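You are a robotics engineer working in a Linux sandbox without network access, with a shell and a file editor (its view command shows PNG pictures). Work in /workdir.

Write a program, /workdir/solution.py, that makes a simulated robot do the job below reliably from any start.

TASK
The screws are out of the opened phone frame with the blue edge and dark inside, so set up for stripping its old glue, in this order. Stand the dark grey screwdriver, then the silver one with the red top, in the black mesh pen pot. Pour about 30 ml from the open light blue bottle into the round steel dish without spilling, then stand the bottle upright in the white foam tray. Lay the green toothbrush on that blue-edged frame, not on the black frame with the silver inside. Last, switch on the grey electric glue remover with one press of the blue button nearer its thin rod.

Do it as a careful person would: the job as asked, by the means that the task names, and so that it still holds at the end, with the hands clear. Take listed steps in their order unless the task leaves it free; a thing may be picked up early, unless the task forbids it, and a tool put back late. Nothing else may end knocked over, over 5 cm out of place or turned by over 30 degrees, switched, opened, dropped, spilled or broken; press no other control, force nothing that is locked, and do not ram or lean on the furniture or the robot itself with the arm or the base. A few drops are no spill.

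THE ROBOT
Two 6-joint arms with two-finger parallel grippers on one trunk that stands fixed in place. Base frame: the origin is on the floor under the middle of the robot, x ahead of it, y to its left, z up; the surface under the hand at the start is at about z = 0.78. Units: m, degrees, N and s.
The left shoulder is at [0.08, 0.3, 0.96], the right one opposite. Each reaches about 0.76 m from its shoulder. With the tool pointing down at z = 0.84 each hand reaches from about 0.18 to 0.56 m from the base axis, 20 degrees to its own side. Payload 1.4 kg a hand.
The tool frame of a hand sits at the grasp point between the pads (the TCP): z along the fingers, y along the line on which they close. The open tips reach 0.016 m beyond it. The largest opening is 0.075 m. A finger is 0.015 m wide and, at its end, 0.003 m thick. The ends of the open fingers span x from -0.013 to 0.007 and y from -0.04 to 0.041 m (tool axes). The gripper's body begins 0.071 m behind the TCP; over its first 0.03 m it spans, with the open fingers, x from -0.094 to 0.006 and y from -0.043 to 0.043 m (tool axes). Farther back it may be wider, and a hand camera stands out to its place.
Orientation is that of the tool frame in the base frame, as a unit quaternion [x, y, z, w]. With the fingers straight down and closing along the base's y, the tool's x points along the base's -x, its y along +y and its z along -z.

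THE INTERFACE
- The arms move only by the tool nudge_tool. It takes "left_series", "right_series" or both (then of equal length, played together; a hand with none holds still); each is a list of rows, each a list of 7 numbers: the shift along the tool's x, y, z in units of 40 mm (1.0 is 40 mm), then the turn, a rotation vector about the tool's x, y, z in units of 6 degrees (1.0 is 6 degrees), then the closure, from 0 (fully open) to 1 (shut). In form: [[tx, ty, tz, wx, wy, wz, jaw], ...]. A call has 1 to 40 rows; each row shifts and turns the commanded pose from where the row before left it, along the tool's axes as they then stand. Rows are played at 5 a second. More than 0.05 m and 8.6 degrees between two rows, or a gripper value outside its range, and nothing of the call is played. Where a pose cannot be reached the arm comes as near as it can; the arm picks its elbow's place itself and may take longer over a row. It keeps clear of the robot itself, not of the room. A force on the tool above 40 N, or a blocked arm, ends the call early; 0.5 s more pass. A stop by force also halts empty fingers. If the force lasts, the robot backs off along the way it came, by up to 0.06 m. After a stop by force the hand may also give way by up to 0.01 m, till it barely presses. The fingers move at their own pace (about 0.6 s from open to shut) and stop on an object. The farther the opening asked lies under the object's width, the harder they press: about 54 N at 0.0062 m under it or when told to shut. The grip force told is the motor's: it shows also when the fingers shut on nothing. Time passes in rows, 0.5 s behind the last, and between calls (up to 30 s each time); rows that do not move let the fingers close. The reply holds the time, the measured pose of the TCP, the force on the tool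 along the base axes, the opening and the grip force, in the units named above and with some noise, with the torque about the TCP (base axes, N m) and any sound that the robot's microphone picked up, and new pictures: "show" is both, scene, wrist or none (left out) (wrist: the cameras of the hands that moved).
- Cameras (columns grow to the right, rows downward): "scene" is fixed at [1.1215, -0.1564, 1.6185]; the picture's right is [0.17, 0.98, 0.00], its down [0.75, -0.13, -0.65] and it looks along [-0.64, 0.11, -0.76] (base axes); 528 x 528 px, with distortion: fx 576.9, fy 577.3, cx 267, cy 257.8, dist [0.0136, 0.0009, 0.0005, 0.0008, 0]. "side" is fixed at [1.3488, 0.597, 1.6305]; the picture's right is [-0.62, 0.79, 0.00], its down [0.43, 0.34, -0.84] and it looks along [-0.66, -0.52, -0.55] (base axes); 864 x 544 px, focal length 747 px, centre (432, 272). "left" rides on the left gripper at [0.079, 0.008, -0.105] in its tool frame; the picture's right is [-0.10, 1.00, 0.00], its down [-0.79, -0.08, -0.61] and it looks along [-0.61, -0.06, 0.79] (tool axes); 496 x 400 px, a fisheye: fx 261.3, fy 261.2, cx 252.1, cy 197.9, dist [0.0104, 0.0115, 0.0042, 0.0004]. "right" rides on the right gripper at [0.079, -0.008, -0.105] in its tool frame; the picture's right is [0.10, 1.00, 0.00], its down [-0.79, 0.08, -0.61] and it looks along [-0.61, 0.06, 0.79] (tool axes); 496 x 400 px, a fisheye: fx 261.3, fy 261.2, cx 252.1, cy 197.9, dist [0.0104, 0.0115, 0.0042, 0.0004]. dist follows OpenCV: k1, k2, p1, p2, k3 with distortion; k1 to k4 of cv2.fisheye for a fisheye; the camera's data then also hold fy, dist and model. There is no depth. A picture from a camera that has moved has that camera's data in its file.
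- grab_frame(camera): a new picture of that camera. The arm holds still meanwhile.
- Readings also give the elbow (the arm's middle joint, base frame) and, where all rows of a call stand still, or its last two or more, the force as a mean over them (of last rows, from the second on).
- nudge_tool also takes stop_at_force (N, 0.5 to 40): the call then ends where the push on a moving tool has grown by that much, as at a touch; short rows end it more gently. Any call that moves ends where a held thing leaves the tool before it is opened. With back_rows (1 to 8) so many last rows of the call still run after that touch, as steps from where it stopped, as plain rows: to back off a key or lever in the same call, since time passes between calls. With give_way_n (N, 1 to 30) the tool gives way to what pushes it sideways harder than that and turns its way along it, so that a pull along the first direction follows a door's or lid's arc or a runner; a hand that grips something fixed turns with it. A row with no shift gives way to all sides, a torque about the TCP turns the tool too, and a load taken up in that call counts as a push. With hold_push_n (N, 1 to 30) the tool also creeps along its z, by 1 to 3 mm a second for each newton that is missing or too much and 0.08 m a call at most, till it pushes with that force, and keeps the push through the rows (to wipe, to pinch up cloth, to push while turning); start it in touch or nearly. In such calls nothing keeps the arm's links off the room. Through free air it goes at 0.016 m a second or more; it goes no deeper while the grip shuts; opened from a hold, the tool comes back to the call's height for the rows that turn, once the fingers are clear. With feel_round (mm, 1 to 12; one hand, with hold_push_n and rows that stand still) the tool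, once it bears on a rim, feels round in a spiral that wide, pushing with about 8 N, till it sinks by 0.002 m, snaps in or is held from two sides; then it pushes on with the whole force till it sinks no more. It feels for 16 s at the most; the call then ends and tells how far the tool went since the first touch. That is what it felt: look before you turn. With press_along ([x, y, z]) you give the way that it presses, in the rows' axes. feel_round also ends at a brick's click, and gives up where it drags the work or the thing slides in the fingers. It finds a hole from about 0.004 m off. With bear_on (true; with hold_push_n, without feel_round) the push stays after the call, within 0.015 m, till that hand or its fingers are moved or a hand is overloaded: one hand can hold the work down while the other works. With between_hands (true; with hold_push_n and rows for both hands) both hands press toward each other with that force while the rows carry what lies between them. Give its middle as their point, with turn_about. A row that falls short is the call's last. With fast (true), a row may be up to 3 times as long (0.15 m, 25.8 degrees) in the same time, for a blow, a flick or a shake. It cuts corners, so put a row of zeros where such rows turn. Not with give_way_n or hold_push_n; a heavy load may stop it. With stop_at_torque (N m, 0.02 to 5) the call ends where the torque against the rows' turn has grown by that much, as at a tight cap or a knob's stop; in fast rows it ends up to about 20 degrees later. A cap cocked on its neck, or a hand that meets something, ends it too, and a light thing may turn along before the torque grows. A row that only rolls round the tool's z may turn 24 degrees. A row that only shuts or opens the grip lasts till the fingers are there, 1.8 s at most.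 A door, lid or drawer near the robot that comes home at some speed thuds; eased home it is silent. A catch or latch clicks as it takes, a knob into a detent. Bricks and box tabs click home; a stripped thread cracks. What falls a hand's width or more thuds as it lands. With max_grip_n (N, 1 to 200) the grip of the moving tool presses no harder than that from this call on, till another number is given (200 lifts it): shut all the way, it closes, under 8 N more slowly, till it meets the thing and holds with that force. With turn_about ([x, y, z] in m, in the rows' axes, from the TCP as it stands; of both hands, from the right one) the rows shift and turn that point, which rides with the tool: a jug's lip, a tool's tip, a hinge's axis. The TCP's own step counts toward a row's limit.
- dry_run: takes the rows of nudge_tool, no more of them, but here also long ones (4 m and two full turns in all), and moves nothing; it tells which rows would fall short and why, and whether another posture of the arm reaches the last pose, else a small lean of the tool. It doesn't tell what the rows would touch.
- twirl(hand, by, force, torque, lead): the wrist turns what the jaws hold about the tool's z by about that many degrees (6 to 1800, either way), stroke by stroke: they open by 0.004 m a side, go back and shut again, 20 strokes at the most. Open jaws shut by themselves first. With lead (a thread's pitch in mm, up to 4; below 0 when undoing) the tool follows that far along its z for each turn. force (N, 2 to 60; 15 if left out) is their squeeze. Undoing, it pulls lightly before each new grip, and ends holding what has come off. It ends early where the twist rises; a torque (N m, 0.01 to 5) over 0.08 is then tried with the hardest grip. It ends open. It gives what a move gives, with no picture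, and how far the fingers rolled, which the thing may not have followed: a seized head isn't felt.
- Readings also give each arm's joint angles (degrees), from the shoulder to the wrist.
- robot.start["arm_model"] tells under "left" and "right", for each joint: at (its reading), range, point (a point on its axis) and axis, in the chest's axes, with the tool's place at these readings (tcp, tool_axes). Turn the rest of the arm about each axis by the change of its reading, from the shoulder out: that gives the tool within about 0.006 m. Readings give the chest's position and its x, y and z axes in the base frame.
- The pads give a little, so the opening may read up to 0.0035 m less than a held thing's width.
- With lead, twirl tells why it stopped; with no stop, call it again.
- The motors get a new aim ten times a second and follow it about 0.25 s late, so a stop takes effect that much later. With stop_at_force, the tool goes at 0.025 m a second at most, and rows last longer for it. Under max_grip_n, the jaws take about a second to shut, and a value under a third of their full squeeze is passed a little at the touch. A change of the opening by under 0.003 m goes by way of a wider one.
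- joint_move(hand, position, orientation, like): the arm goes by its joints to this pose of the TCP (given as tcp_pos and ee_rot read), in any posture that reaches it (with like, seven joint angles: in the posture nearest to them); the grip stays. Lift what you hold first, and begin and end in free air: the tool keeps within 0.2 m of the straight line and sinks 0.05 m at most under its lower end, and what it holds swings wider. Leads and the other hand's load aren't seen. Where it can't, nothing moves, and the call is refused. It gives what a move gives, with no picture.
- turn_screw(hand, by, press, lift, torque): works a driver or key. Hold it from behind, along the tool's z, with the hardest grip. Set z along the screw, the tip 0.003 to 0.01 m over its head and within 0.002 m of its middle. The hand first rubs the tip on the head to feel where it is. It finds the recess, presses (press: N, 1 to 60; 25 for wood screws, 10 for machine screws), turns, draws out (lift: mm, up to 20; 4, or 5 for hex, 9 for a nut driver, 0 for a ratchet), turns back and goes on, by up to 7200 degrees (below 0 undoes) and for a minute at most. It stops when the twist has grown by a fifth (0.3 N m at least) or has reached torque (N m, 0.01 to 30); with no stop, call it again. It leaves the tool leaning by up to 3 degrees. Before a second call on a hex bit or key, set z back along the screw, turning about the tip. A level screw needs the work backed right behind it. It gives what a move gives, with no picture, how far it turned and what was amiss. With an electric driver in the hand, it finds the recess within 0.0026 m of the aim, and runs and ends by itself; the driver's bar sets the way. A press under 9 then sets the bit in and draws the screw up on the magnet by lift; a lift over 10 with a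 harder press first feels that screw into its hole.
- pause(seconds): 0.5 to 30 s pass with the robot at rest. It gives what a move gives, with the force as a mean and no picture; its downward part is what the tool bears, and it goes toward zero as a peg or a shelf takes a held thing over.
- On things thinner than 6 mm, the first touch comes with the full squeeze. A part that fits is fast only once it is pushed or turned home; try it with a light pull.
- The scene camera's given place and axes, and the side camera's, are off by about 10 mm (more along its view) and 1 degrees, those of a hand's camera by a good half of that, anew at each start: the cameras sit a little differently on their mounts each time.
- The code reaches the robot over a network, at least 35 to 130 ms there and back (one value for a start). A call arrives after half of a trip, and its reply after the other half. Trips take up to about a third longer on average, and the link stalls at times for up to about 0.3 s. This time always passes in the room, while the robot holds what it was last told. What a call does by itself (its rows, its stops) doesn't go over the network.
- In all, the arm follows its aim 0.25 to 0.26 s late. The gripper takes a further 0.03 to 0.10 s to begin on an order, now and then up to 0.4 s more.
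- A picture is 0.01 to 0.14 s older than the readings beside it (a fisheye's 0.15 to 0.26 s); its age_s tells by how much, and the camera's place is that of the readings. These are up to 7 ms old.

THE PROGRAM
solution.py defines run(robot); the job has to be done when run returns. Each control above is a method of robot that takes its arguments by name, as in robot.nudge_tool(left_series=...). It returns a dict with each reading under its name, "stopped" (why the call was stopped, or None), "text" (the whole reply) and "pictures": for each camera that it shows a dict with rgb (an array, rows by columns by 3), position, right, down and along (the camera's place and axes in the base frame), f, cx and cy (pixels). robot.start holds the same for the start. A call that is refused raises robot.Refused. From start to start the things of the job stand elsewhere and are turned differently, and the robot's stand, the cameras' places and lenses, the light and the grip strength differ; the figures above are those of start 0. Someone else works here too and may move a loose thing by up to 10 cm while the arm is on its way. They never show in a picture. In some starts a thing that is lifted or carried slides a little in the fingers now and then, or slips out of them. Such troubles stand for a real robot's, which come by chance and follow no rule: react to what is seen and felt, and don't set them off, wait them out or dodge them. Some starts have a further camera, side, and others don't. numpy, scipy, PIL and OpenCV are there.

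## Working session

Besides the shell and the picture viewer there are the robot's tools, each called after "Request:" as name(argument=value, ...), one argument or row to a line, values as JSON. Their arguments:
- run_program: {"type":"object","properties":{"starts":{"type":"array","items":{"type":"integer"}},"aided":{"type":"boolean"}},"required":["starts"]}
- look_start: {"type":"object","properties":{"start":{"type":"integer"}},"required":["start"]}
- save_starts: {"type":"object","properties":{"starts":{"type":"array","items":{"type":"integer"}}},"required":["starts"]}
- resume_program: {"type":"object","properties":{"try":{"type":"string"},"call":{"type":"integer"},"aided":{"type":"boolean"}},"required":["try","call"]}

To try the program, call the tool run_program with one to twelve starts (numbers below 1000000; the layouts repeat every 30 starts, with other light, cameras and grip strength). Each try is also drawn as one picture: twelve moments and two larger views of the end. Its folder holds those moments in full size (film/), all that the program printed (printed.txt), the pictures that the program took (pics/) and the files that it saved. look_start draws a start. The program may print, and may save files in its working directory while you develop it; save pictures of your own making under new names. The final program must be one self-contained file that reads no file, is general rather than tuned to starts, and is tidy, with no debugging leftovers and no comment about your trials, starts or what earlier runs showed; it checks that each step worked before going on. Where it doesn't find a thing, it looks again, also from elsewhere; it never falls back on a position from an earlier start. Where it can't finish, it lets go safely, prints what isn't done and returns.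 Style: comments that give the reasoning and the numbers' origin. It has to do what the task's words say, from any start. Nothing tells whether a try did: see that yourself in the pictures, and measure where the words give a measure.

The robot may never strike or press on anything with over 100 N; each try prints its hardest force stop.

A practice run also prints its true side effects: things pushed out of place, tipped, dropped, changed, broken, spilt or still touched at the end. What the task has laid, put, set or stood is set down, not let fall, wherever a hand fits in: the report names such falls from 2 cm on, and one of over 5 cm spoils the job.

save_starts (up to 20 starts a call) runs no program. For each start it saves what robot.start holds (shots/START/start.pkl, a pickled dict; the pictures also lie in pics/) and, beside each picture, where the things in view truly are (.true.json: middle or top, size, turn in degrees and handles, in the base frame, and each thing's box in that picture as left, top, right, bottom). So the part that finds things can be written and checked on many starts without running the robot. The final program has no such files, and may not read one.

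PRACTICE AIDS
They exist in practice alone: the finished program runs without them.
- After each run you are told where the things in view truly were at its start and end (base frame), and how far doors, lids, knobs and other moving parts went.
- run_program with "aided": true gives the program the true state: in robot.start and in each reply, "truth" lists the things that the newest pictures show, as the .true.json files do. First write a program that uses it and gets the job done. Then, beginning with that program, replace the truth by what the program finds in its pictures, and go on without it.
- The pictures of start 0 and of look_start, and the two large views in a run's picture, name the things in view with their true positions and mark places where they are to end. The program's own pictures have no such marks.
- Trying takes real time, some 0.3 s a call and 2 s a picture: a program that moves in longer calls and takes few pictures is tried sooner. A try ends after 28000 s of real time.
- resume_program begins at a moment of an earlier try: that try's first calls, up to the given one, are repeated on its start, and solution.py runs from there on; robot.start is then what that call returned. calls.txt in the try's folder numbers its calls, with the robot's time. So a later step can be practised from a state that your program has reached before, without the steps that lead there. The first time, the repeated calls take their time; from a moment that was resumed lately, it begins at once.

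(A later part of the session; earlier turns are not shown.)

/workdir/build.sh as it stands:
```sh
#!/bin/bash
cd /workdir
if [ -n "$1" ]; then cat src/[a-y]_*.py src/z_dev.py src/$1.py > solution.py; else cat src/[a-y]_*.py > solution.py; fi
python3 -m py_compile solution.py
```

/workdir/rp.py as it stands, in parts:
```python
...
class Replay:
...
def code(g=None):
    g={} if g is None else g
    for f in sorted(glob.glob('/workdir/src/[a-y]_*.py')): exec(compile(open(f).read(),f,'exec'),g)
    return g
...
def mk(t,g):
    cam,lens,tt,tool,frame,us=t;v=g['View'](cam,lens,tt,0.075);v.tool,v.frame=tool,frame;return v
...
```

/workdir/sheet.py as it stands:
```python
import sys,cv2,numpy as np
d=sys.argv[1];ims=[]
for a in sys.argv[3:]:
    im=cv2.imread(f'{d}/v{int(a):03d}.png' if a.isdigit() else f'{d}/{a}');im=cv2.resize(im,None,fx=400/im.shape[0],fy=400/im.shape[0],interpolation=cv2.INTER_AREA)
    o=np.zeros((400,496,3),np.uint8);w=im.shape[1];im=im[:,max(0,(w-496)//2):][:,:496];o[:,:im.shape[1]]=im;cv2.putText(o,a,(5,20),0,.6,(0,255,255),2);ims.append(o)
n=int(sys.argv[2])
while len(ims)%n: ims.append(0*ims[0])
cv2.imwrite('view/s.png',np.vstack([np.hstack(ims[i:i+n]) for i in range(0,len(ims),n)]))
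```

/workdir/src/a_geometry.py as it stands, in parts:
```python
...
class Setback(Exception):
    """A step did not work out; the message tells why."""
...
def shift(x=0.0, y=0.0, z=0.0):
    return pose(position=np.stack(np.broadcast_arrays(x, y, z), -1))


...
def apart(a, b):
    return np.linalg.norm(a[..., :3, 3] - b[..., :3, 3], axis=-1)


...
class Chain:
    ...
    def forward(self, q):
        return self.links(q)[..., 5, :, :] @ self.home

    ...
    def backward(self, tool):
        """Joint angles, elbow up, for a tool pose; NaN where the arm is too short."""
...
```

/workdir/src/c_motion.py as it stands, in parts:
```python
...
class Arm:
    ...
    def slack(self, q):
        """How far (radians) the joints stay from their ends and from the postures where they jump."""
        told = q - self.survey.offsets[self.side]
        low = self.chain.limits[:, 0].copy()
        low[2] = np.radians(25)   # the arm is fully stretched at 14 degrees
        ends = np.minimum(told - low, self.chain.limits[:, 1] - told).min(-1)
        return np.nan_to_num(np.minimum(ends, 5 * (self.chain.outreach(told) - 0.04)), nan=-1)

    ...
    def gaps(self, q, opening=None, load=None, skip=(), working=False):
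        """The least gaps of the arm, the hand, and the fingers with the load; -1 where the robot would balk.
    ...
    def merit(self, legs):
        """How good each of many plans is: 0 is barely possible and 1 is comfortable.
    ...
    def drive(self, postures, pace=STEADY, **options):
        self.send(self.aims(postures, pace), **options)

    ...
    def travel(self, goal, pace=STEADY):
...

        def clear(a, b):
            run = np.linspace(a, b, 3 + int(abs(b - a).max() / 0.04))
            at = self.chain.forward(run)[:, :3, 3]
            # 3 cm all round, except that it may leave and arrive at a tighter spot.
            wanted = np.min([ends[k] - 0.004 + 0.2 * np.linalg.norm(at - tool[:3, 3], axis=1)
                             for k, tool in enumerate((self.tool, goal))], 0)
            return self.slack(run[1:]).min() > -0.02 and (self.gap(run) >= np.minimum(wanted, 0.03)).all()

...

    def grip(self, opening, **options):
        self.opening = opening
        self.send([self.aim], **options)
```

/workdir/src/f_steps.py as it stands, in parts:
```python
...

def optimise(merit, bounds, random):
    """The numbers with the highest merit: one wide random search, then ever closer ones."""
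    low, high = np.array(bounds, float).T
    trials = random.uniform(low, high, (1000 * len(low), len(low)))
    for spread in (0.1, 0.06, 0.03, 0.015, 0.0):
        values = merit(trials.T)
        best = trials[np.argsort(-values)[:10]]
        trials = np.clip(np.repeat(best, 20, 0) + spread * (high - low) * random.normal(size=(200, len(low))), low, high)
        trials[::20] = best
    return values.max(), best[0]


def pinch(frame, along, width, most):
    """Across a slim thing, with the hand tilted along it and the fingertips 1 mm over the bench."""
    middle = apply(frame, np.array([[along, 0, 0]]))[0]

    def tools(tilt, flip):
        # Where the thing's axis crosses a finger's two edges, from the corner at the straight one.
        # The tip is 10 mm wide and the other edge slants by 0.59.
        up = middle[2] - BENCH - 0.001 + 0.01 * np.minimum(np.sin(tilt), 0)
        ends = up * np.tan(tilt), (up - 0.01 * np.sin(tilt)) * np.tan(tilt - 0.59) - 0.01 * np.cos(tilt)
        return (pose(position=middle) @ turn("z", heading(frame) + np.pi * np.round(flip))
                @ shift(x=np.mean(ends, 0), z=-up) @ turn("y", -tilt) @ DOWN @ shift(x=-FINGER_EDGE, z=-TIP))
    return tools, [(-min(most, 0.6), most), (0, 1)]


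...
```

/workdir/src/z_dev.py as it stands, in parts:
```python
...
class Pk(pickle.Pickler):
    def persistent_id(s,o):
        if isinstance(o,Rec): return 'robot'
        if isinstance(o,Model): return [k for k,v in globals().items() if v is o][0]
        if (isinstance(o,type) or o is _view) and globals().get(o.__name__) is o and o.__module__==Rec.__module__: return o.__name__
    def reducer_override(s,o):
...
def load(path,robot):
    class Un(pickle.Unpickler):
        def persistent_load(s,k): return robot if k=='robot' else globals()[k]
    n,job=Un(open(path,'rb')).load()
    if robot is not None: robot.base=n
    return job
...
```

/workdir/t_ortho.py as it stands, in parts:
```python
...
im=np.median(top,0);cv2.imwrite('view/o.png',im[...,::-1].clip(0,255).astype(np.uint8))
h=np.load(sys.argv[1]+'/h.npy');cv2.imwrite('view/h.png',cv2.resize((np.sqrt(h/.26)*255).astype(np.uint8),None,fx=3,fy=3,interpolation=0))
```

Request:
resume_program(
  try="013_start0",
  call=36,
  aided=true,
)

```text
start 0: the program ran to its end; ended at 133 s after 13 calls; force stops 0; side effects: none; picture: runs/016_start0/film.png
truly, at the start (base frame, m): grey precision screwdriver middle [0.395, 0.164, 0.787], turned 125.0 degrees; pen pot middle [0.47, 0.026, 0.829], turned 82.0 degrees; silver precision screwdriver middle [0.486, 0.262, 0.786], turned -148.0 degrees; alcohol bottle middle [0.619, -0.291, 0.841], turned -57.0 degrees; steel screw dish middle [0.64, -0.17, 0.792], turned -90.0 degrees; foam screen tray top [0.72, -0.32, 0.784], turned -90.0 degrees; cleaning toothbrush middle [0.528, 0.168, 0.786], turned -56.0 degrees; blue phone frame middle [0.448, -0.13, 0.786], turned -123.0 degrees; glue remover power button middle [0.454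, -0.221, 0.807], slid to -0.0 (shut 0.0, open 0.002); glue remover speed button middle [0.413, -0.223, 0.807], slid to -0.0 (shut 0.0, open 0.002); electric glue remover middle [0.421, -0.223, 0.794], turned 3.0 degrees; black phone frame middle [0.433, -0.394, 0.784], turned -90.0 degrees; screen glue tube middle [0.517, 0.316, 0.79], turned -138.0 degrees; phone middle [0.445, 0.41, 0.784], turned -82.0 degrees; peeled screen film middle [0.511, -0.313, 0.78], its own corners [[0.436, -0.267, 0.78], [0.428, -0.333, 0.78], [0.588, -0.365, 0.78], [0.591, -0.293, 0.781]], 100% lying open; silver screwdriver swivel top middle [0.544, 0.297, 0.789], turned to -0.0 degrees (shut 0.0, open 360.0)
truly, at the end (base frame, m): grey precision screwdriver middle [0.395, 0.164, 0.787], turned 125.0 degrees; pen pot middle [0.47, 0.026, 0.829], turned 82.0 degrees; silver precision screwdriver middle [0.486, 0.262, 0.786], turned -148.0 degrees; alcohol bottle middle [0.619, -0.291, 0.841], turned -57.0 degrees; steel screw dish middle [0.64, -0.17, 0.792], turned -90.0 degrees; foam screen tray top [0.72, -0.32, 0.784], turned -90.0 degrees; cleaning toothbrush middle [0.528, 0.168, 0.786], turned -56.0 degrees; blue phone frame middle [0.448, -0.13, 0.786], turned -123.0 degrees; glue remover power button middle [0.454, -0.221, 0.807], slid to -0.0 (shut 0.0, open 0.002); contact cleaner spray button middle [0.446, -0.497, 1.021], slid to -0.0 (shut 0.0, open 0.002); contact cleaner can middle [0.446, -0.497, 0.896], turned 154.0 degrees; glue remover speed button middle [0.413, -0.223, 0.807], slid to -0.0 (shut 0.0, open 0.002); electric glue remover middle [0.421, -0.223, 0.794], turned 3.0 degrees; black phone frame middle [0.433, -0.394, 0.784], turned -90.0 degrees;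 phone middle [0.445, 0.41, 0.784], turned -82.0 degrees; grey screwdriver swivel top middle [0.429, 0.115, 0.789], turned to -0.0 degrees (shut 0.0, open 360.0)
truly, parts that move: glue remover power button slides from 0 (shut) to 2 (open) mm: -0 at the start, -0 to -0 on the way, -0 at the end; glue remover speed button slides from 0 (shut) to 2 (open) mm: -0 at the start, -0 to -0 on the way, -0 at the end; silver screwdriver swivel top turns from 0 (shut) to 360 (open) degrees: -0 at the start, -0 to -0 on the way, -0 at the end; contact cleaner spray button slides from 0 (shut) to 2 (open) mm: -0 at the start, -0 to -0 on the way, -0 at the end; grey screwdriver swivel top turns from 0 (shut) to 360 (open) degrees: -0 at the start, -0 to -0 on the way, -0 at the end; tweezers spring leg turns from 0 (shut) to 3 (open) degrees: -0 at the start, -0 to -0 on the way, -0 at the end; glue remover rod turns from 0 (shut) to 360 (open) degrees: 0 at the start, 0 to 0 on the way, 0 at the end
EXC
```

```bash
cd /workdir; cat runs/016_start0/out.txt | cut -c1-260 | tail -60
```

```text
  40    1 locate steel dish 0.9097 (646.2 -151.1 780.0 |0)
  44    2 locate white foam tray 0.9528 (727.1 -299.7 780.0 |-89)
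  48    3 locate light blue bottle 0.7681 (628.9 -273.6 780.0 |0)
  49    3 plan light blue bottle left -11.0000 [ 0.861  0.908  0.051 -3.038  1.968  0.495  0.076  0.011  0.274]
  49    3 plan light blue bottle right 0.5994 [ 1.073  0.994  0.069  1.557 -1.821 -0.057  0.072  0.024  0.915]
Traceback (most recent call last):
  File "solution.py", line 1517, in run
    try: exp(robot)
         ~~~^^^^^^^
  File "solution.py", line 1525, in exp
    hold=j.take(arm,BOTTLE,frame,tool,.07,BOTTLE_WIDTH)
  File "solution.py", line 1358, in take
    arm.travel(tool @ shift(z=-0.06))
    ~~~~~~~~~~^^^^^^^^^^^^^^^^^^^^^^^
  File "solution.py", line 821, in travel
    raise Setback(f"the {self.side} arm finds no clear path")
<run_path>.Setback: the right arm finds no clear path
```

```bash
cd /workdir; cat > off.py <<'E'
"""offline: from off import * ; ck(path) -> job ; replay(dir, tail) runs the tail's exp on the recorded log"""
import rp,sys,os,pickle,traceback,numpy as np
G={'__name__':'offline'}
rp.code(G);os.makedirs('/tmp/off',exist_ok=True);os.chdir('/tmp/off')
exec(compile(open('/workdir/src/z_dev.py').read(),'z_dev','exec'),G);G['F']=sys.stdout;os.chdir('/workdir')
_show=G['show']
G['show']=lambda a:'<view>' if isinstance(a,G['View']) else _show(a)
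G['check']=lambda *a:None
globals().update({k:v for k,v in G.items() if not k.startswith('__')})
def ck(path): return G['load'](path,None)
def V(d,n): return rp.mk(pickle.load(open(f'{d}/v{n:03d}.pkl','rb')),G)
def replay(d,tail):
    """returns the locals of every frame at the end"""
    exec(compile(open(f'/workdir/src/{tail}.py').read(),tail,'exec'),G)
    r=G['REC'][0]=G['Rec'](rp.Replay(d))
    try: G['exp'](r)
    except BaseException as e:
        print('stopped:',repr(e));tb=e.__traceback__;out={}
        while tb: out[tb.tb_frame.f_code.co_name]=tb.tb_frame.f_locals;tb=tb.tb_next
        return out
E
python3 - <<'E'
from off import *
L=replay('runs/016_start0','z_pour')
t=L['travel'];arm=t['self'];print(t['ends'],np.degrees(t['start']),np.degrees(t['end']),arm.gaps(t['end']),len(t['nodes']),len(t['checked']))
run=np.linspace(t['start'],t['end'],12);print(arm.gaps(run)*1000)
h=arm.room.heights;im=cv2.applyColorMap((h/.26*255).astype(np.uint8),cv2.COLORMAP_JET);cv2.imwrite('view/h.png',cv2.resize(im,None,fx=4,fy=4,interpolation=0));print(arm.room.tubes)
E
```

```text
  40    1 locate steel dish 0.9097 (646.2 -151.1 780.0 |0)
  44    2 locate white foam tray 0.9528 (727.1 -299.7 780.0 |-89)
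  48    2 locate light blue bottle 0.7681 (628.9 -273.6 780.0 |0)
  49    3 plan light blue bottle left -11.0000 [ 0.861  0.908  0.051 -3.038  1.968  0.495  0.076  0.011  0.274]
  49    3 plan light blue bottle right 0.5994 [ 1.073  0.994  0.069  1.557 -1.821 -0.057  0.072  0.024  0.915]
stopped: Setback('the right arm finds no clear path')
[0.191 0.027] [ -0.056 -27.334  97.938  74.092  89.593  -0.565] [-14.01   52.18   61.773  44.94   35.741 -64.566] [0.033 0.027 0.034] 51 219
[[210.004 184.664 159.157 136.942 117.848 105.564  96.592  94.163  86.414  77.993  63.456  33.234]
 [198.737 178.464 164.049 153.196 140.605 119.806  81.283  45.526  20.694   8.225  14.587  26.935]
 [191.158 173.511 160.502 143.091 123.425 102.246  87.963  89.93   80.922  49.204  29.664  34.038]]
{'post': (array([0., 0.]), 0.05, 1.0, 0.05), 'pen pot': (array([0.471, 0.038]), 0.04, 0.098, 0.003), 'light blue bottle': (array([ 0.629, -0.274]), 0.019, 0.123, 0.019), 'steel dish': (array([ 0.646, -0.151]), 0.046, 0.025, 0.046)}
```

View /workdir/view/h.png

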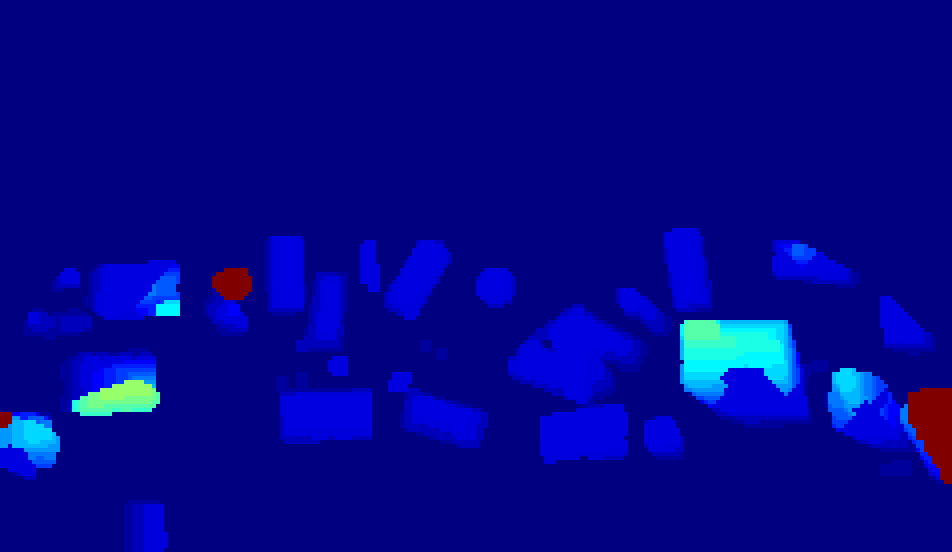

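```bash
cd /workdir; python3 - <<'E'
M='src/c_motion.py'
s=open(M).read()
a=s.index('        def clear(a, b):');b=s.index('    def grip(self')
s=s[:a]+'''        def berth(a, b):
            """The least gap on an edge; leaving and arriving at a tight spot does not count."""
            run = np.linspace(a, b, 3 + int(abs(b - a).max() / 0.04))
            gaps, tools = self.gap(run), self.chain.forward(run)
            excused = np.min([ends[k] - 0.004 + 0.15 * apart(tools, tool) for k, tool in enumerate((self.tool, goal))], 0)
            return gaps[gaps < excused].min(initial=1) if self.slack(run[1:]).min() > -0.02 else -1

        # A roadmap of postures: above and behind both ends, then ever more scattered ones.
        nodes = [self.chain.backward(shift(z=rise) @ tool @ shift(z=-back)) for tool in (self.tool, goal)
                 for rise, back in ((0.05, 0), (0.11, 0), (0.04, 0.05))]
        nodes, berths = [start, end] + [q for q in nodes if self.slack(q) > 0], {}
        for wanted, scatter in zip(np.geomspace(0.03, 0.01, 14), np.linspace(0.1, 0.45, 14)):
            lengths = abs(np.array(nodes)[:, None] - nodes).max(-1) + 0.1
            while True:   # edges are checked only once they lie on the shortest route
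                for edge, gap in berths.items():
                    lengths[edge] *= gap >= wanted
                before = csgraph.dijkstra(lengths, indices=0, return_predecessors=True)[1]
                if before[1] < 0:
                    break
                route = [1]
                while route[0]:
                    route.insert(0, before[route[0]])
                unchecked = [edge for edge in zip(route, route[1:]) if edge not in berths]
                if not unchecked:
                    return self.drive(np.array(nodes)[route[1:]], pace)
                berths[unchecked[-1]] = berth(*(nodes[k] for k in unchecked[-1]))
            more = start + self.random.random((80, 1)) * (end - start)
            more += scatter * self.random.normal([0, -0.7, 0, -0.4, 0, 0], 1, more.shape)
            more = more[self.slack(more) > 0.05]
            nodes += list(more[self.gap(more) > 0.035][:3])
        raise Setback(f"the {self.side} arm finds no clear path")

'''+s[b:]
open(M,'w').write(s)
F='src/f_steps.py'
s=open(F).read()
a=s.index('def optimise(');b=s.index('def pinch(')
s=s[:a]+'''def optimise(merit, bounds, random):
    """The numbers with the highest merit: one wide random search, then variations on the best."""
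    low, high = np.array(bounds, float).T
    trials = random.uniform(low, high, (1000 * len(low), len(low)))
    for spread in np.geomspace(0.1, 0.012, 4 + len(low)):
        values = merit(trials.T)
        best = trials[np.argsort(-values)[:10]]
        if values.max() < -5:   # nothing is even within reach
            break
        trials = np.repeat(best, 20, 0) + spread * (high - low) * random.normal(size=(200, len(low)))
        leap = random.random(trials.shape) < 0.5 / len(low)
        trials = np.where(leap, random.uniform(low, high, trials.shape), np.clip(trials, low, high))
        trials[::20] = best
    return values.max(), best[0]


'''+s[b:]
open(F,'w').write(s)
E
python3 - <<'E'
from off import *
L=replay('runs/016_start0','z_pour')
E
./build.sh z_pour
```

```text
  40    1 locate steel dish 0.9097 (646.2 -151.1 780.0 |0)
  44    2 locate white foam tray 0.9528 (727.1 -299.7 780.0 |-89)
  48    2 locate light blue bottle 0.7681 (628.9 -273.6 780.0 |0)
  49    2 plan light blue bottle left -11.0000 [ 0.861  0.908  0.051 -3.038  1.968  0.495  0.076  0.011  0.274]
  49    3 plan light blue bottle right 0.5936 [ 0.436  1.005  0.08   1.963 -1.545  0.329  0.061  0.024  1.598]
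stopped: End('log ended, wants nudge_tool')
```

Request:
resume_program(
  try="013_start0",
  call=36,
  aided=true,
)

```text
start 0: the program ran to its end; ended at 218 s after 66 calls; force stops 0; side effects: alcohol tipped; alcohol is still touched; picture: runs/017_start0/film.png
truly, at the start (base frame, m): grey precision screwdriver middle [0.395, 0.164, 0.787], turned 125.0 degrees; pen pot middle [0.47, 0.026, 0.829], turned 82.0 degrees; silver precision screwdriver middle [0.486, 0.262, 0.786], turned -148.0 degrees; alcohol bottle middle [0.619, -0.291, 0.841], turned -57.0 degrees; steel screw dish middle [0.64, -0.17, 0.792], turned -90.0 degrees; foam screen tray top [0.72, -0.32, 0.784], turned -90.0 degrees; cleaning toothbrush middle [0.528, 0.168, 0.786], turned -56.0 degrees; blue phone frame middle [0.448, -0.13, 0.786], turned -123.0 degrees; glue remover power button middle [0.454, -0.221, 0.807], slid to -0.0 (shut 0.0, open 0.002); glue remover speed button middle [0.413, -0.223, 0.807], slid to -0.0 (shut 0.0, open 0.002); electric glue remover middle [0.421, -0.223, 0.794], turned 3.0 degrees; black phone frame middle [0.433, -0.394, 0.784], turned -90.0 degrees; screen glue tube middle [0.517, 0.316, 0.79], turned -138.0 degrees; phone middle [0.445, 0.41, 0.784], turned -82.0 degrees; peeled screen film middle [0.511, -0.313, 0.78], its own corners [[0.436, -0.267, 0.78], [0.428, -0.333, 0.78], [0.588, -0.365, 0.78], [0.591, -0.293, 0.781]], 100% lying open; silver screwdriver swivel top middle [0.544, 0.297, 0.789], turned to -0.0 degrees (shut 0.0, open 360.0)
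truly, at the end (base frame, m): grey precision screwdriver middle [0.395, 0.164, 0.787], turned 125.0 degrees; pen pot middle [0.47, 0.026, 0.829], turned 82.0 degrees; silver precision screwdriver middle [0.486, 0.262, 0.786], turned -148.0 degrees; alcohol bottle middle [0.663, -0.233, 0.845], turned 69.0 degrees; steel screw dish middle [0.64, -0.164, 0.792], turned -91.0 degrees; foam screen tray top [0.714, -0.316, 0.784], turned -89.0 degrees; cleaning toothbrush middle [0.528, 0.168, 0.786], turned -56.0 degrees; blue phone frame middle [0.448, -0.13, 0.786], turned -123.0 degrees; glue remover power button middle [0.454, -0.221, 0.807], slid to -0.0 (shut 0.0, open 0.002); red rubber band middle [0.573, -0.273, 0.781]; steel contact pin middle [0.568, -0.273, 0.781], turned -95.0 degrees; foam screen tray middle [0.714, -0.316, 0.787], turned -89.0 degrees; glue remover rod middle [0.524, -0.217, 0.794], turned to 0.0 degrees (shut 0.0, open 360.0); tweezers spring leg middle [0.595, -0.097, 0.785], turned to -0.0 degrees (shut 0.0, open 3.0); opening pick middle [0.643, -0.369, 0.78], turned 60.0 degrees; steel tweezers middle [0.597, -0.093, 0.781], turned -119.0 degrees
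truly, parts that move: glue remover power button slides from 0 (shut) to 2 (open) mm: -0 at the start, -0 to -0 on the way, -0 at the end; glue remover speed button slides from 0 (shut) to 2 (open) mm: -0 at the start, -0 to -0 on the way, -0 at the end; silver screwdriver swivel top turns from 0 (shut) to 360 (open) degrees: -0 at the start, -0 to -0 on the way, -0 at the end; contact cleaner spray button slides from 0 (shut) to 2 (open) mm: -0 at the start, -0 to -0 on the way, -0 at the end; grey screwdriver swivel top turns from 0 (shut) to 360 (open) degrees: -0 at the start, -0 to -0 on the way, -0 at the end; tweezers spring leg turns from 0 (shut) to 3 (open) degrees: -0 at the start, -0 to -0 on the way, -0 at the end; glue remover rod turns from 0 (shut) to 360 (open) degrees: 0 at the start, 0 to 0 on the way, 0 at the end
```

```bash
cd /workdir; cat runs/017_start0/out.txt | cut -c1-260 | tail -60
```

```text
  40    1 locate steel dish 0.9112 (645.9 -151.5 780.0 |0)
  44    2 locate white foam tray 0.9575 (727.3 -300.0 780.0 |-89)
  48    2 locate light blue bottle 0.7610 (629.8 -271.8 780.0 |0)
  49    2 plan light blue bottle left -11.0000 [ 0.861  0.908  0.051 -3.038  1.968  0.495  0.076  0.011  0.274]
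  49    3 plan light blue bottle right 0.5943 [-1.035  1.034  0.075  1.698 -0.246  0.376  0.077  0.011  3.142]
  51    3 hover light blue bottle 0.8163 (633.4 -278.1 780.0 |0)
  55    3 down light blue bottle 0.0004 (628.5 -269.2 854.5 |121)
  56    3 shut light blue bottle 0.0361
   [truth] alcohol bottle [0.619, -0.291, 0.841] -> [0.615, -0.292, 0.863] -56.0 2 call 57
  58    3 lifted light blue bottle 0.0361 <v001 right>
== checkpoint held call 58
  58    4 put light blue bottle right 0.7892 [2.005 0.095 0.31  0.072]
   [truth] alcohol bottle [0.615, -0.292, 0.863] -> [0.644, -0.188, 0.881] 57.0 2 call 59
   [truth] alcohol bottle [0.644, -0.188, 0.881] -> [0.66, -0.226, 0.878] 68.0 45 call 61
  65    4 empty <v002 left> <v003 scene> <v004 side>
  67    4 tilt 50 166.1000 49.0541 [ 0.004 -0.016  0.135] <v005 left> <v006 right> 0.0361 {'name': 'alcohol bottle', 'centre': [0.662, -0.229, 0.874], 'size': [0.037, 0.037, 0.123], 'yaw': 67.0, 'tilt': 50, 'foot_top_z': [0.815, 0.934]} ['steel screw dish']
  69    4 tilt 53 169.0000 52.0408 [ 0.004 -0.015  0.133] <v007 left> <v008 right> 0.0361 {'name': 'alcohol bottle', 'centre': [0.663, -0.23, 0.875], 'size': [0.037, 0.037, 0.123], 'yaw': 66.0, 'tilt': 53, 'foot_top_z': [0.817, 0.932]} ['steel screw dish']
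  71    5 tilt 56 171.8000 54.9047 [ 0.004 -0.014  0.13 ] <v009 left> <v010 right> 0.0361 {'name': 'alcohol bottle', 'centre': [0.663, -0.231, 0.875], 'size': [0.037, 0.037, 0.123], 'yaw': 65.0, 'tilt': 56, 'foot_top_z': [0.819, 0.93]} ['steel screw dish']
   [truth] alcohol bottle [0.66, -0.226, 0.878] -> [0.664, -0.232, 0.871] 63.0 59 call 72
  73    5 tilt 59 174.7000 57.8947 [ 0.004 -0.013  0.124] <v011 left> <v012 right> 0.0361 {'name': 'alcohol bottle', 'centre': [0.664, -0.232, 0.871], 'size': [0.037, 0.037, 0.123], 'yaw': 63.0, 'tilt': 59, 'foot_top_z': [0.817, 0.924]} ['steel screw dish']
  75    5 tilt 62 177.6000 60.8045 [ 0.004 -0.014  0.121] <v013 left> <v014 right> 0.0361 {'name': 'alcohol bottle', 'centre': [0.665, -0.234, 0.871], 'size': [0.037, 0.037, 0.123], 'yaw': 62.0, 'tilt': 62, 'foot_top_z': [0.82, 0.923]} ['steel screw dish']
  77    5 tilt 65 180.5000 63.8909 [ 0.003 -0.013  0.113] <v015 left> <v016 right> 0.0361 {'name': 'alcohol bottle', 'centre': [0.665, -0.234, 0.865], 'size': [0.037, 0.037, 0.123], 'yaw': 60.0, 'tilt': 65, 'foot_top_z': [0.816, 0.915]} ['steel screw dish']
  79    5 tilt 68 183.3000 66.8263 [ 0.004 -0.013  0.109] <v017 left> <v018 right> 0.0361 {'name': 'alcohol bottle', 'centre': [0.666, -0.236, 0.864], 'size': [0.037, 0.037, 0.123], 'yaw': 58.0, 'tilt': 68, 'foot_top_z': [0.818, 0.911]} ['steel screw dish']
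   [truth] alcohol bottle [0.664, -0.232, 0.871] -> [0.665, -0.237, 0.86] 55.0 71 call 80
  81    5 tilt 71 186.2000 70.0572 [ 0.003 -0.012  0.101] <v019 left> <v020 right> 0.0361 {'name': 'alcohol bottle', 'centre': [0.665, -0.237, 0.859], 'size': [0.037, 0.037, 0.123], 'yaw': 56.0, 'tilt': 71, 'foot_top_z': [0.816, 0.903]} ['steel screw dish']
  83    5 tilt 74 189.1000 73.0196 [ 0.004 -0.012  0.098] <v021 left> <v022 right> 0.0361 {'name': 'alcohol bottle', 'centre': [0.667, -0.237, 0.86], 'size': [0.037, 0.037, 0.123], 'yaw': 52.0, 'tilt': 74, 'foot_top_z': [0.819, 0.901]} ['steel screw dish']
  85    5 tilt 77 192.2000 75.7832 [ 0.003 -0.011  0.088] <v023 left> <v024 right> 0.0361 {'name': 'alcohol bottle', 'centre': [0.666, -0.237, 0.853], 'size': [0.037, 0.037, 0.123], 'yaw': 49.0, 'tilt': 77, 'foot_top_z': [0.814, 0.891]} ['steel screw dish']
  87    6 tilt 80 195.1000 78.9920 [ 0.003 -0.011  0.086] <v025 left> <v026 right> 0.0361 {'name': 'alcohol bottle', 'centre': [0.667, -0.238, 0.854], 'size': [0.037, 0.037, 0.123], 'yaw': 44.0, 'tilt': 80, 'foot_top_z': [0.819, 0.889]} ['steel screw dish']
  89    6 tilt 83 197.9000 81.7144 [ 0.002 -0.011  0.081] <v027 left> <v028 right> 0.0361 {'name': 'alcohol bottle', 'centre': [0.666, -0.238, 0.852], 'size': [0.037, 0.037, 0.123], 'yaw': 40.0, 'tilt': 82, 'foot_top_z': [0.82, 0.885]} ['steel screw dish']
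  91    6 tilt 86 200.8000 83.0543 [ 0.001 -0.01   0.079] <v029 left> <v030 right> 0.0361 {'name': 'alcohol bottle', 'centre': [0.665, -0.238, 0.851], 'size': [0.037, 0.037, 0.123], 'yaw': 38.0, 'tilt': 84, 'foot_top_z': [0.82, 0.882]} ['steel screw dish']
  93    6 tilt 89 203.7000 83.0502 [ 0.001 -0.01   0.079] <v031 left> <v032 right> 0.0361 {'name': 'alcohol bottle', 'centre': [0.665, -0.238, 0.851], 'size': [0.037, 0.037, 0.123], 'yaw': 38.0, 'tilt': 84, 'foot_top_z': [0.82, 0.882]} ['steel screw dish']
  95    6 tilt 92 206.5000 83.0502 [ 0.001 -0.01   0.079] <v033 left> <v034 right> 0.0361 {'name': 'alcohol bottle', 'centre': [0.665, -0.238, 0.851], 'size': [0.037, 0.037, 0.123], 'yaw': 38.0, 'tilt': 84, 'foot_top_z': [0.82, 0.882]} ['steel screw dish']
  97    6 tilt 95 209.4000 83.0504 [ 0.001 -0.01   0.079] <v035 left> <v036 right> 0.0361 {'name': 'alcohol bottle', 'centre': [0.665, -0.238, 0.851], 'size': [0.037, 0.037, 0.123], 'yaw': 38.0, 'tilt': 84, 'foot_top_z': [0.82, 0.882]} ['steel screw dish']
   [truth] alcohol bottle [0.665, -0.237, 0.86] -> [0.663, -0.233, 0.844] 69.0 50 call 98
  99    6 tilt 60 216.7000 49.3325 [ 0.004 -0.022  0.105] <v037 left> <v038 right> 0.0359 {'name': 'alcohol bottle', 'centre': [0.663, -0.233, 0.844], 'size': [0.037, 0.037, 0.123], 'yaw': 69.0, 'tilt': 50, 'foot_top_z': [0.785, 0.903]} ['steel screw dish']
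 102    7 end <v039 left> <v040 scene> <v041 side>
```

```bash
cd /workdir; python3 - <<'E'
import pickle,numpy as np
L=pickle.load(open('runs/017_start0/log.pkl','rb'))
for i in list(range(86-36,100-36)):
    n,k,r=L[i];print(i+36,r['right_tcp_pos'],r['right_joint angles'],r['right_ft_force'],len(k['right_series']),np.round(np.sum(k['right_series'],0),2),[l for l in r['text'].split('\n') if not l.startswith(('left_','right_','chest','time'))])
print([(i+36,r['heard']) for i,(n,k,r) in enumerate(L) if r.get('heard')])
E
python3 sheet.py runs/017_start0 3 2 19 23 27 39 28
```

```text
86 [0.6627, -0.226, 0.8564] [15.7, 60.9, 0.0, 51.2, 41.2, 107.5, -92.0] [1.0, -0.1, 1.8] 3 [-0.02  0.03  0.08 -0.01  0.44 -0.29  3.  ] ["right joints allow a turn about the tool's z of: [40.0, -20.0]"]
87 [0.6627, -0.226, 0.8563] [15.7, 60.9, 0.0, 51.2, 41.2, 107.5, -92.0] [-1.3, -0.5, 0.9] 5 [0 0 0 0 0 0 5] ["left joints allow a turn about the tool's z of: [60.0, -10.0]", "right joints allow a turn about the tool's z of: [40.0, -20.0]"]
88 [0.6623, -0.2263, 0.8544] [16.3, 61.7, 0.0, 51.0, 41.0, 110.2, -93.0] [-3.5, -1.4, 0.7] 3 [-0.01  0.    0.02 -0.02  0.44 -0.29  3.  ] ["right joints allow a turn about the tool's z of: [40.0, -20.0]"]
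89 [0.6623, -0.2262, 0.8542] [16.3, 61.7, 0.0, 51.0, 41.0, 110.2, -93.0] [-2.7, -0.5, 1.1] 5 [0 0 0 0 0 0 5] ["left joints allow a turn about the tool's z of: [0.0, -10.0]", "right joints allow a turn about the tool's z of: [40.0, -20.0]"]
90 [0.6616, -0.2259, 0.8531] [16.7, 62.1, 0.0, 50.9, 41.1, 111.4, -93.7] [1.1, 0.7, 0.2] 3 [ 0.02 -0.03 -0.05 -0.02  0.45 -0.28  3.  ] ["right joints allow a turn about the tool's z of: [40.0, -20.0]"]
91 [0.6616, -0.226, 0.8528] [16.7, 62.1, 0.0, 50.9, 41.2, 111.4, -93.7] [-2.6, -0.8, -0.5] 5 [0 0 0 0 0 0 5] ["left joints allow a turn about the tool's z of: [0.0, -10.0]", "right joints allow a turn about the tool's z of: [40.0, -20.0]"]
92 [0.6616, -0.2259, 0.8527] [16.7, 62.1, 0.0, 50.9, 41.2, 111.4, -93.7] [-2.8, -0.9, 0.5] 3 [ 0.02 -0.03 -0.05 -0.02  0.45 -0.27  3.  ] ["right joints allow a turn about the tool's z of: [40.0, -20.0]"]
93 [0.6616, -0.2259, 0.8527] [16.7, 62.1, 0.0, 50.9, 41.2, 111.4, -93.7] [-2.4, -0.5, 0.2] 5 [0 0 0 0 0 0 5] ["left joints allow a turn about the tool's z of: [0.0, -10.0]", "right joints allow a turn about the tool's z of: [40.0, -20.0]"]
94 [0.6616, -0.2259, 0.8526] [16.7, 62.1, 0.0, 50.9, 41.2, 111.5, -93.7] [-2.0, -1.9, 0.3] 3 [ 0.02 -0.03 -0.05 -0.03  0.45 -0.27  3.  ] ["right joints allow a turn about the tool's z of: [40.0, -20.0]"]
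95 [0.6616, -0.2259, 0.8526] [16.7, 62.1, 0.0, 50.9, 41.1, 111.5, -93.7] [-2.6, -1.2, -0.4] 5 [0 0 0 0 0 0 5] ["left joints allow a turn about the tool's z of: [0.0, -10.0]", "right joints allow a turn about the tool's z of: [40.0, -20.0]"]
96 [0.6614, -0.226, 0.8524] [16.7, 62.1, 0.0, 50.9, 41.1, 111.5, -93.7] [-2.2, -0.4, 0.2] 3 [ 0.02 -0.03 -0.05 -0.03  0.46 -0.26  3.  ] ["right joints allow a turn about the tool's z of: [40.0, -20.0]"]
97 [0.6614, -0.226, 0.8524] [16.7, 62.2, 0.0, 50.9, 41.1, 111.5, -93.7] [-2.1, -1.1, -0.1] 5 [0 0 0 0 0 0 5] ["left joints allow a turn about the tool's z of: [0.0, -10.0]", "right joints allow a turn about the tool's z of: [40.0, -20.0]"]
98 [0.6592, -0.2277, 0.853] [7.7, 58.4, 0.0, 51.0, 43.2, 78.1, -82.0] [-0.6, -0.5, -2.1] 25 [-0.06 -0.08 -0.3   0.13 -5.1   3.44 25.  ] ["right joints allow a turn about the tool's z of: [40.0, -30.0]"]
99 [0.6592, -0.2278, 0.8532] [7.6, 58.3, 0.0, 51.0, 43.2, 78.1, -82.0] [1.4, 0.1, -1.6] 5 [0 0 0 0 0 0 5] ["left joints allow a turn about the tool's z of: [230.0, -10.0]", "right joints allow a turn about the tool's z of: [40.0, -30.0]"]
[]
```

View /workdir/view/s.png

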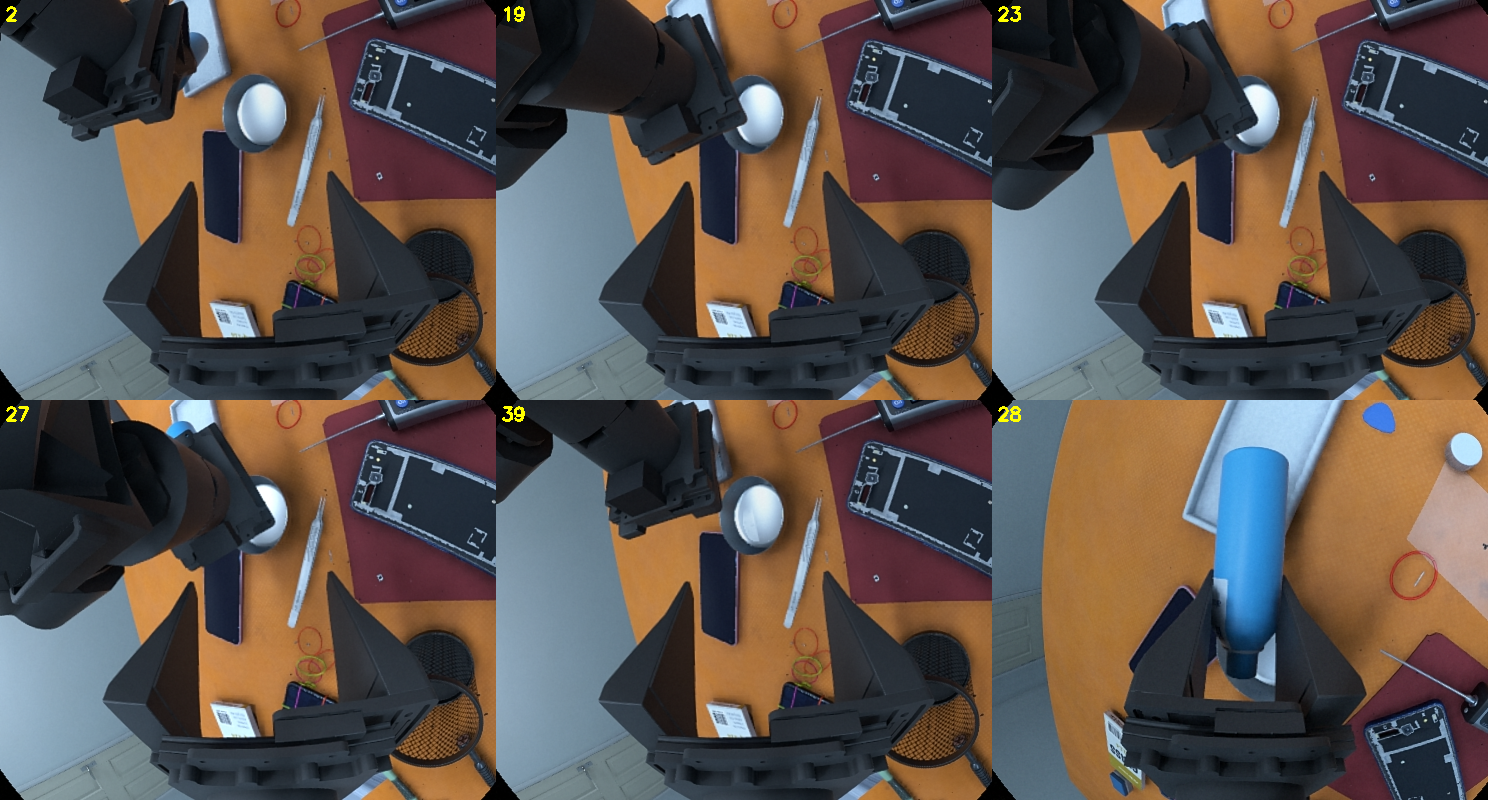

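```bash
cd /workdir
cat > crop.py <<'E'
import sys,cv2,numpy as np
d,n=sys.argv[1],int(sys.argv[2]);x,y,w,h,z=map(int,sys.argv[3].split(','));ims=[]
for a in sys.argv[4:]:
    im=cv2.resize(cv2.imread(f'{d}/v{int(a):03d}.png')[y:y+h,x:x+w],None,fx=z,fy=z,interpolation=cv2.INTER_CUBIC);cv2.putText(im,a,(5,20),0,.6,(0,255,255),2);ims.append(im)
while len(ims)%n: ims.append(0*ims[0])
cv2.imwrite('view/s.png',np.vstack([np.hstack(ims[i:i+n]) for i in range(0,len(ims),n)]))
E
python3 crop.py runs/017_start0 4 210,65,90,100,4 2 5 9 13 15 17 19 39; cp view/s.png view/a.png; python3 crop.py runs/017_start0 5 195,220,110,100,3 10 14 16 18 20 22 24 26 28 30
```

```text
(no output)
```

View /workdir/view/a.png

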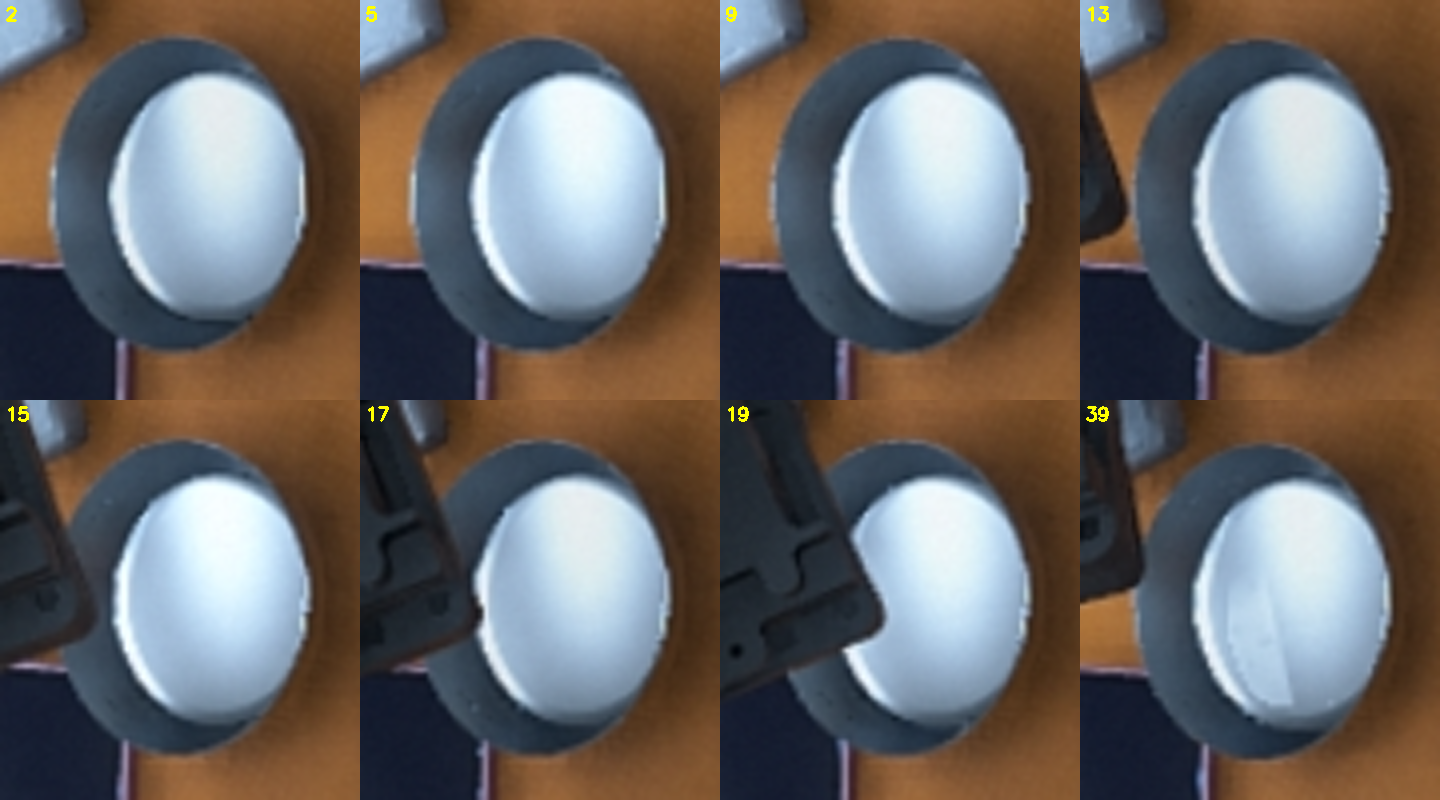

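View /workdir/view/s.png

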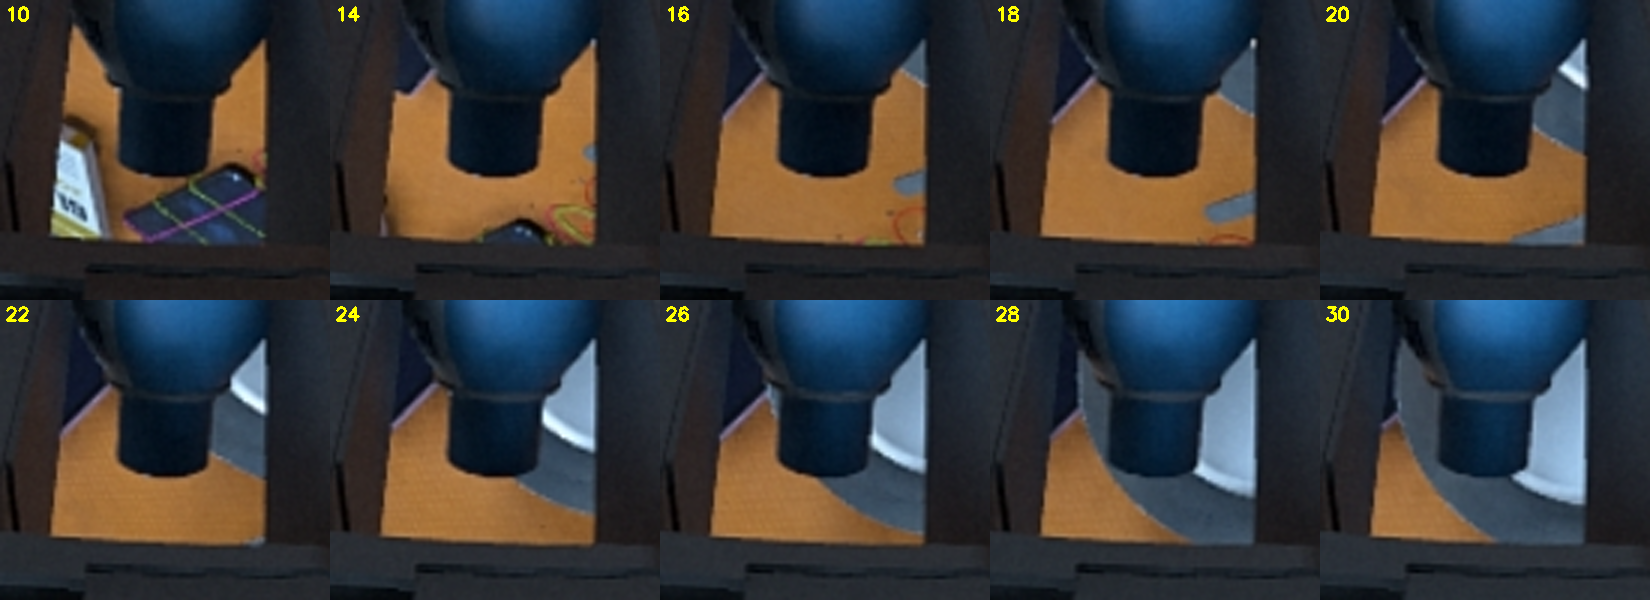

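```bash
cd /workdir; python3 - <<'E'
import cv2,numpy as np
d='runs/017_start0/'
R=lambda im,z:cv2.resize(im,None,fx=z,fy=z,interpolation=cv2.INTER_CUBIC)
a=np.hstack([R(cv2.imread(d+f)[290:410,110:260],4) for f in('v003.png','v040.png')])
b=np.hstack([R(cv2.imread(d+f)[280:400,240:390],4) for f in('v004.png','v041.png')])
cv2.imwrite('view/s.png',np.vstack([a,b]))
E
ls runs/017_start0/film; python3 - <<'E'
import pickle
L=pickle.load(open('/workdir/runs/017_start0/log.pkl','rb'))
print([t for t in L[-1][2]['truth'] if 'dish' in t['name'] or 'alco' in t['name']])
E
```

```text
00_94s.png
01_107s.png
02_114s.png
03_129s.png
04_137s.png
05_154s.png
06_162s.png
07_172s.png
08_182s.png
09_204s.png
10_215s.png
11_218s.png
[{'name': 'alcohol bottle', 'centre': [0.663, -0.233, 0.845], 'size': [0.037, 0.037, 0.123], 'yaw': 69.0, 'tilt': 50, 'foot_top_z': [0.786, 0.904]}, {'name': 'steel screw dish', 'centre': [0.64, -0.164, 0.792], 'size': [0.092, 0.09, 0.025], 'yaw': -91.0, 'tilt': 0, 'foot_top_z': [0.78, 0.805]}]
```

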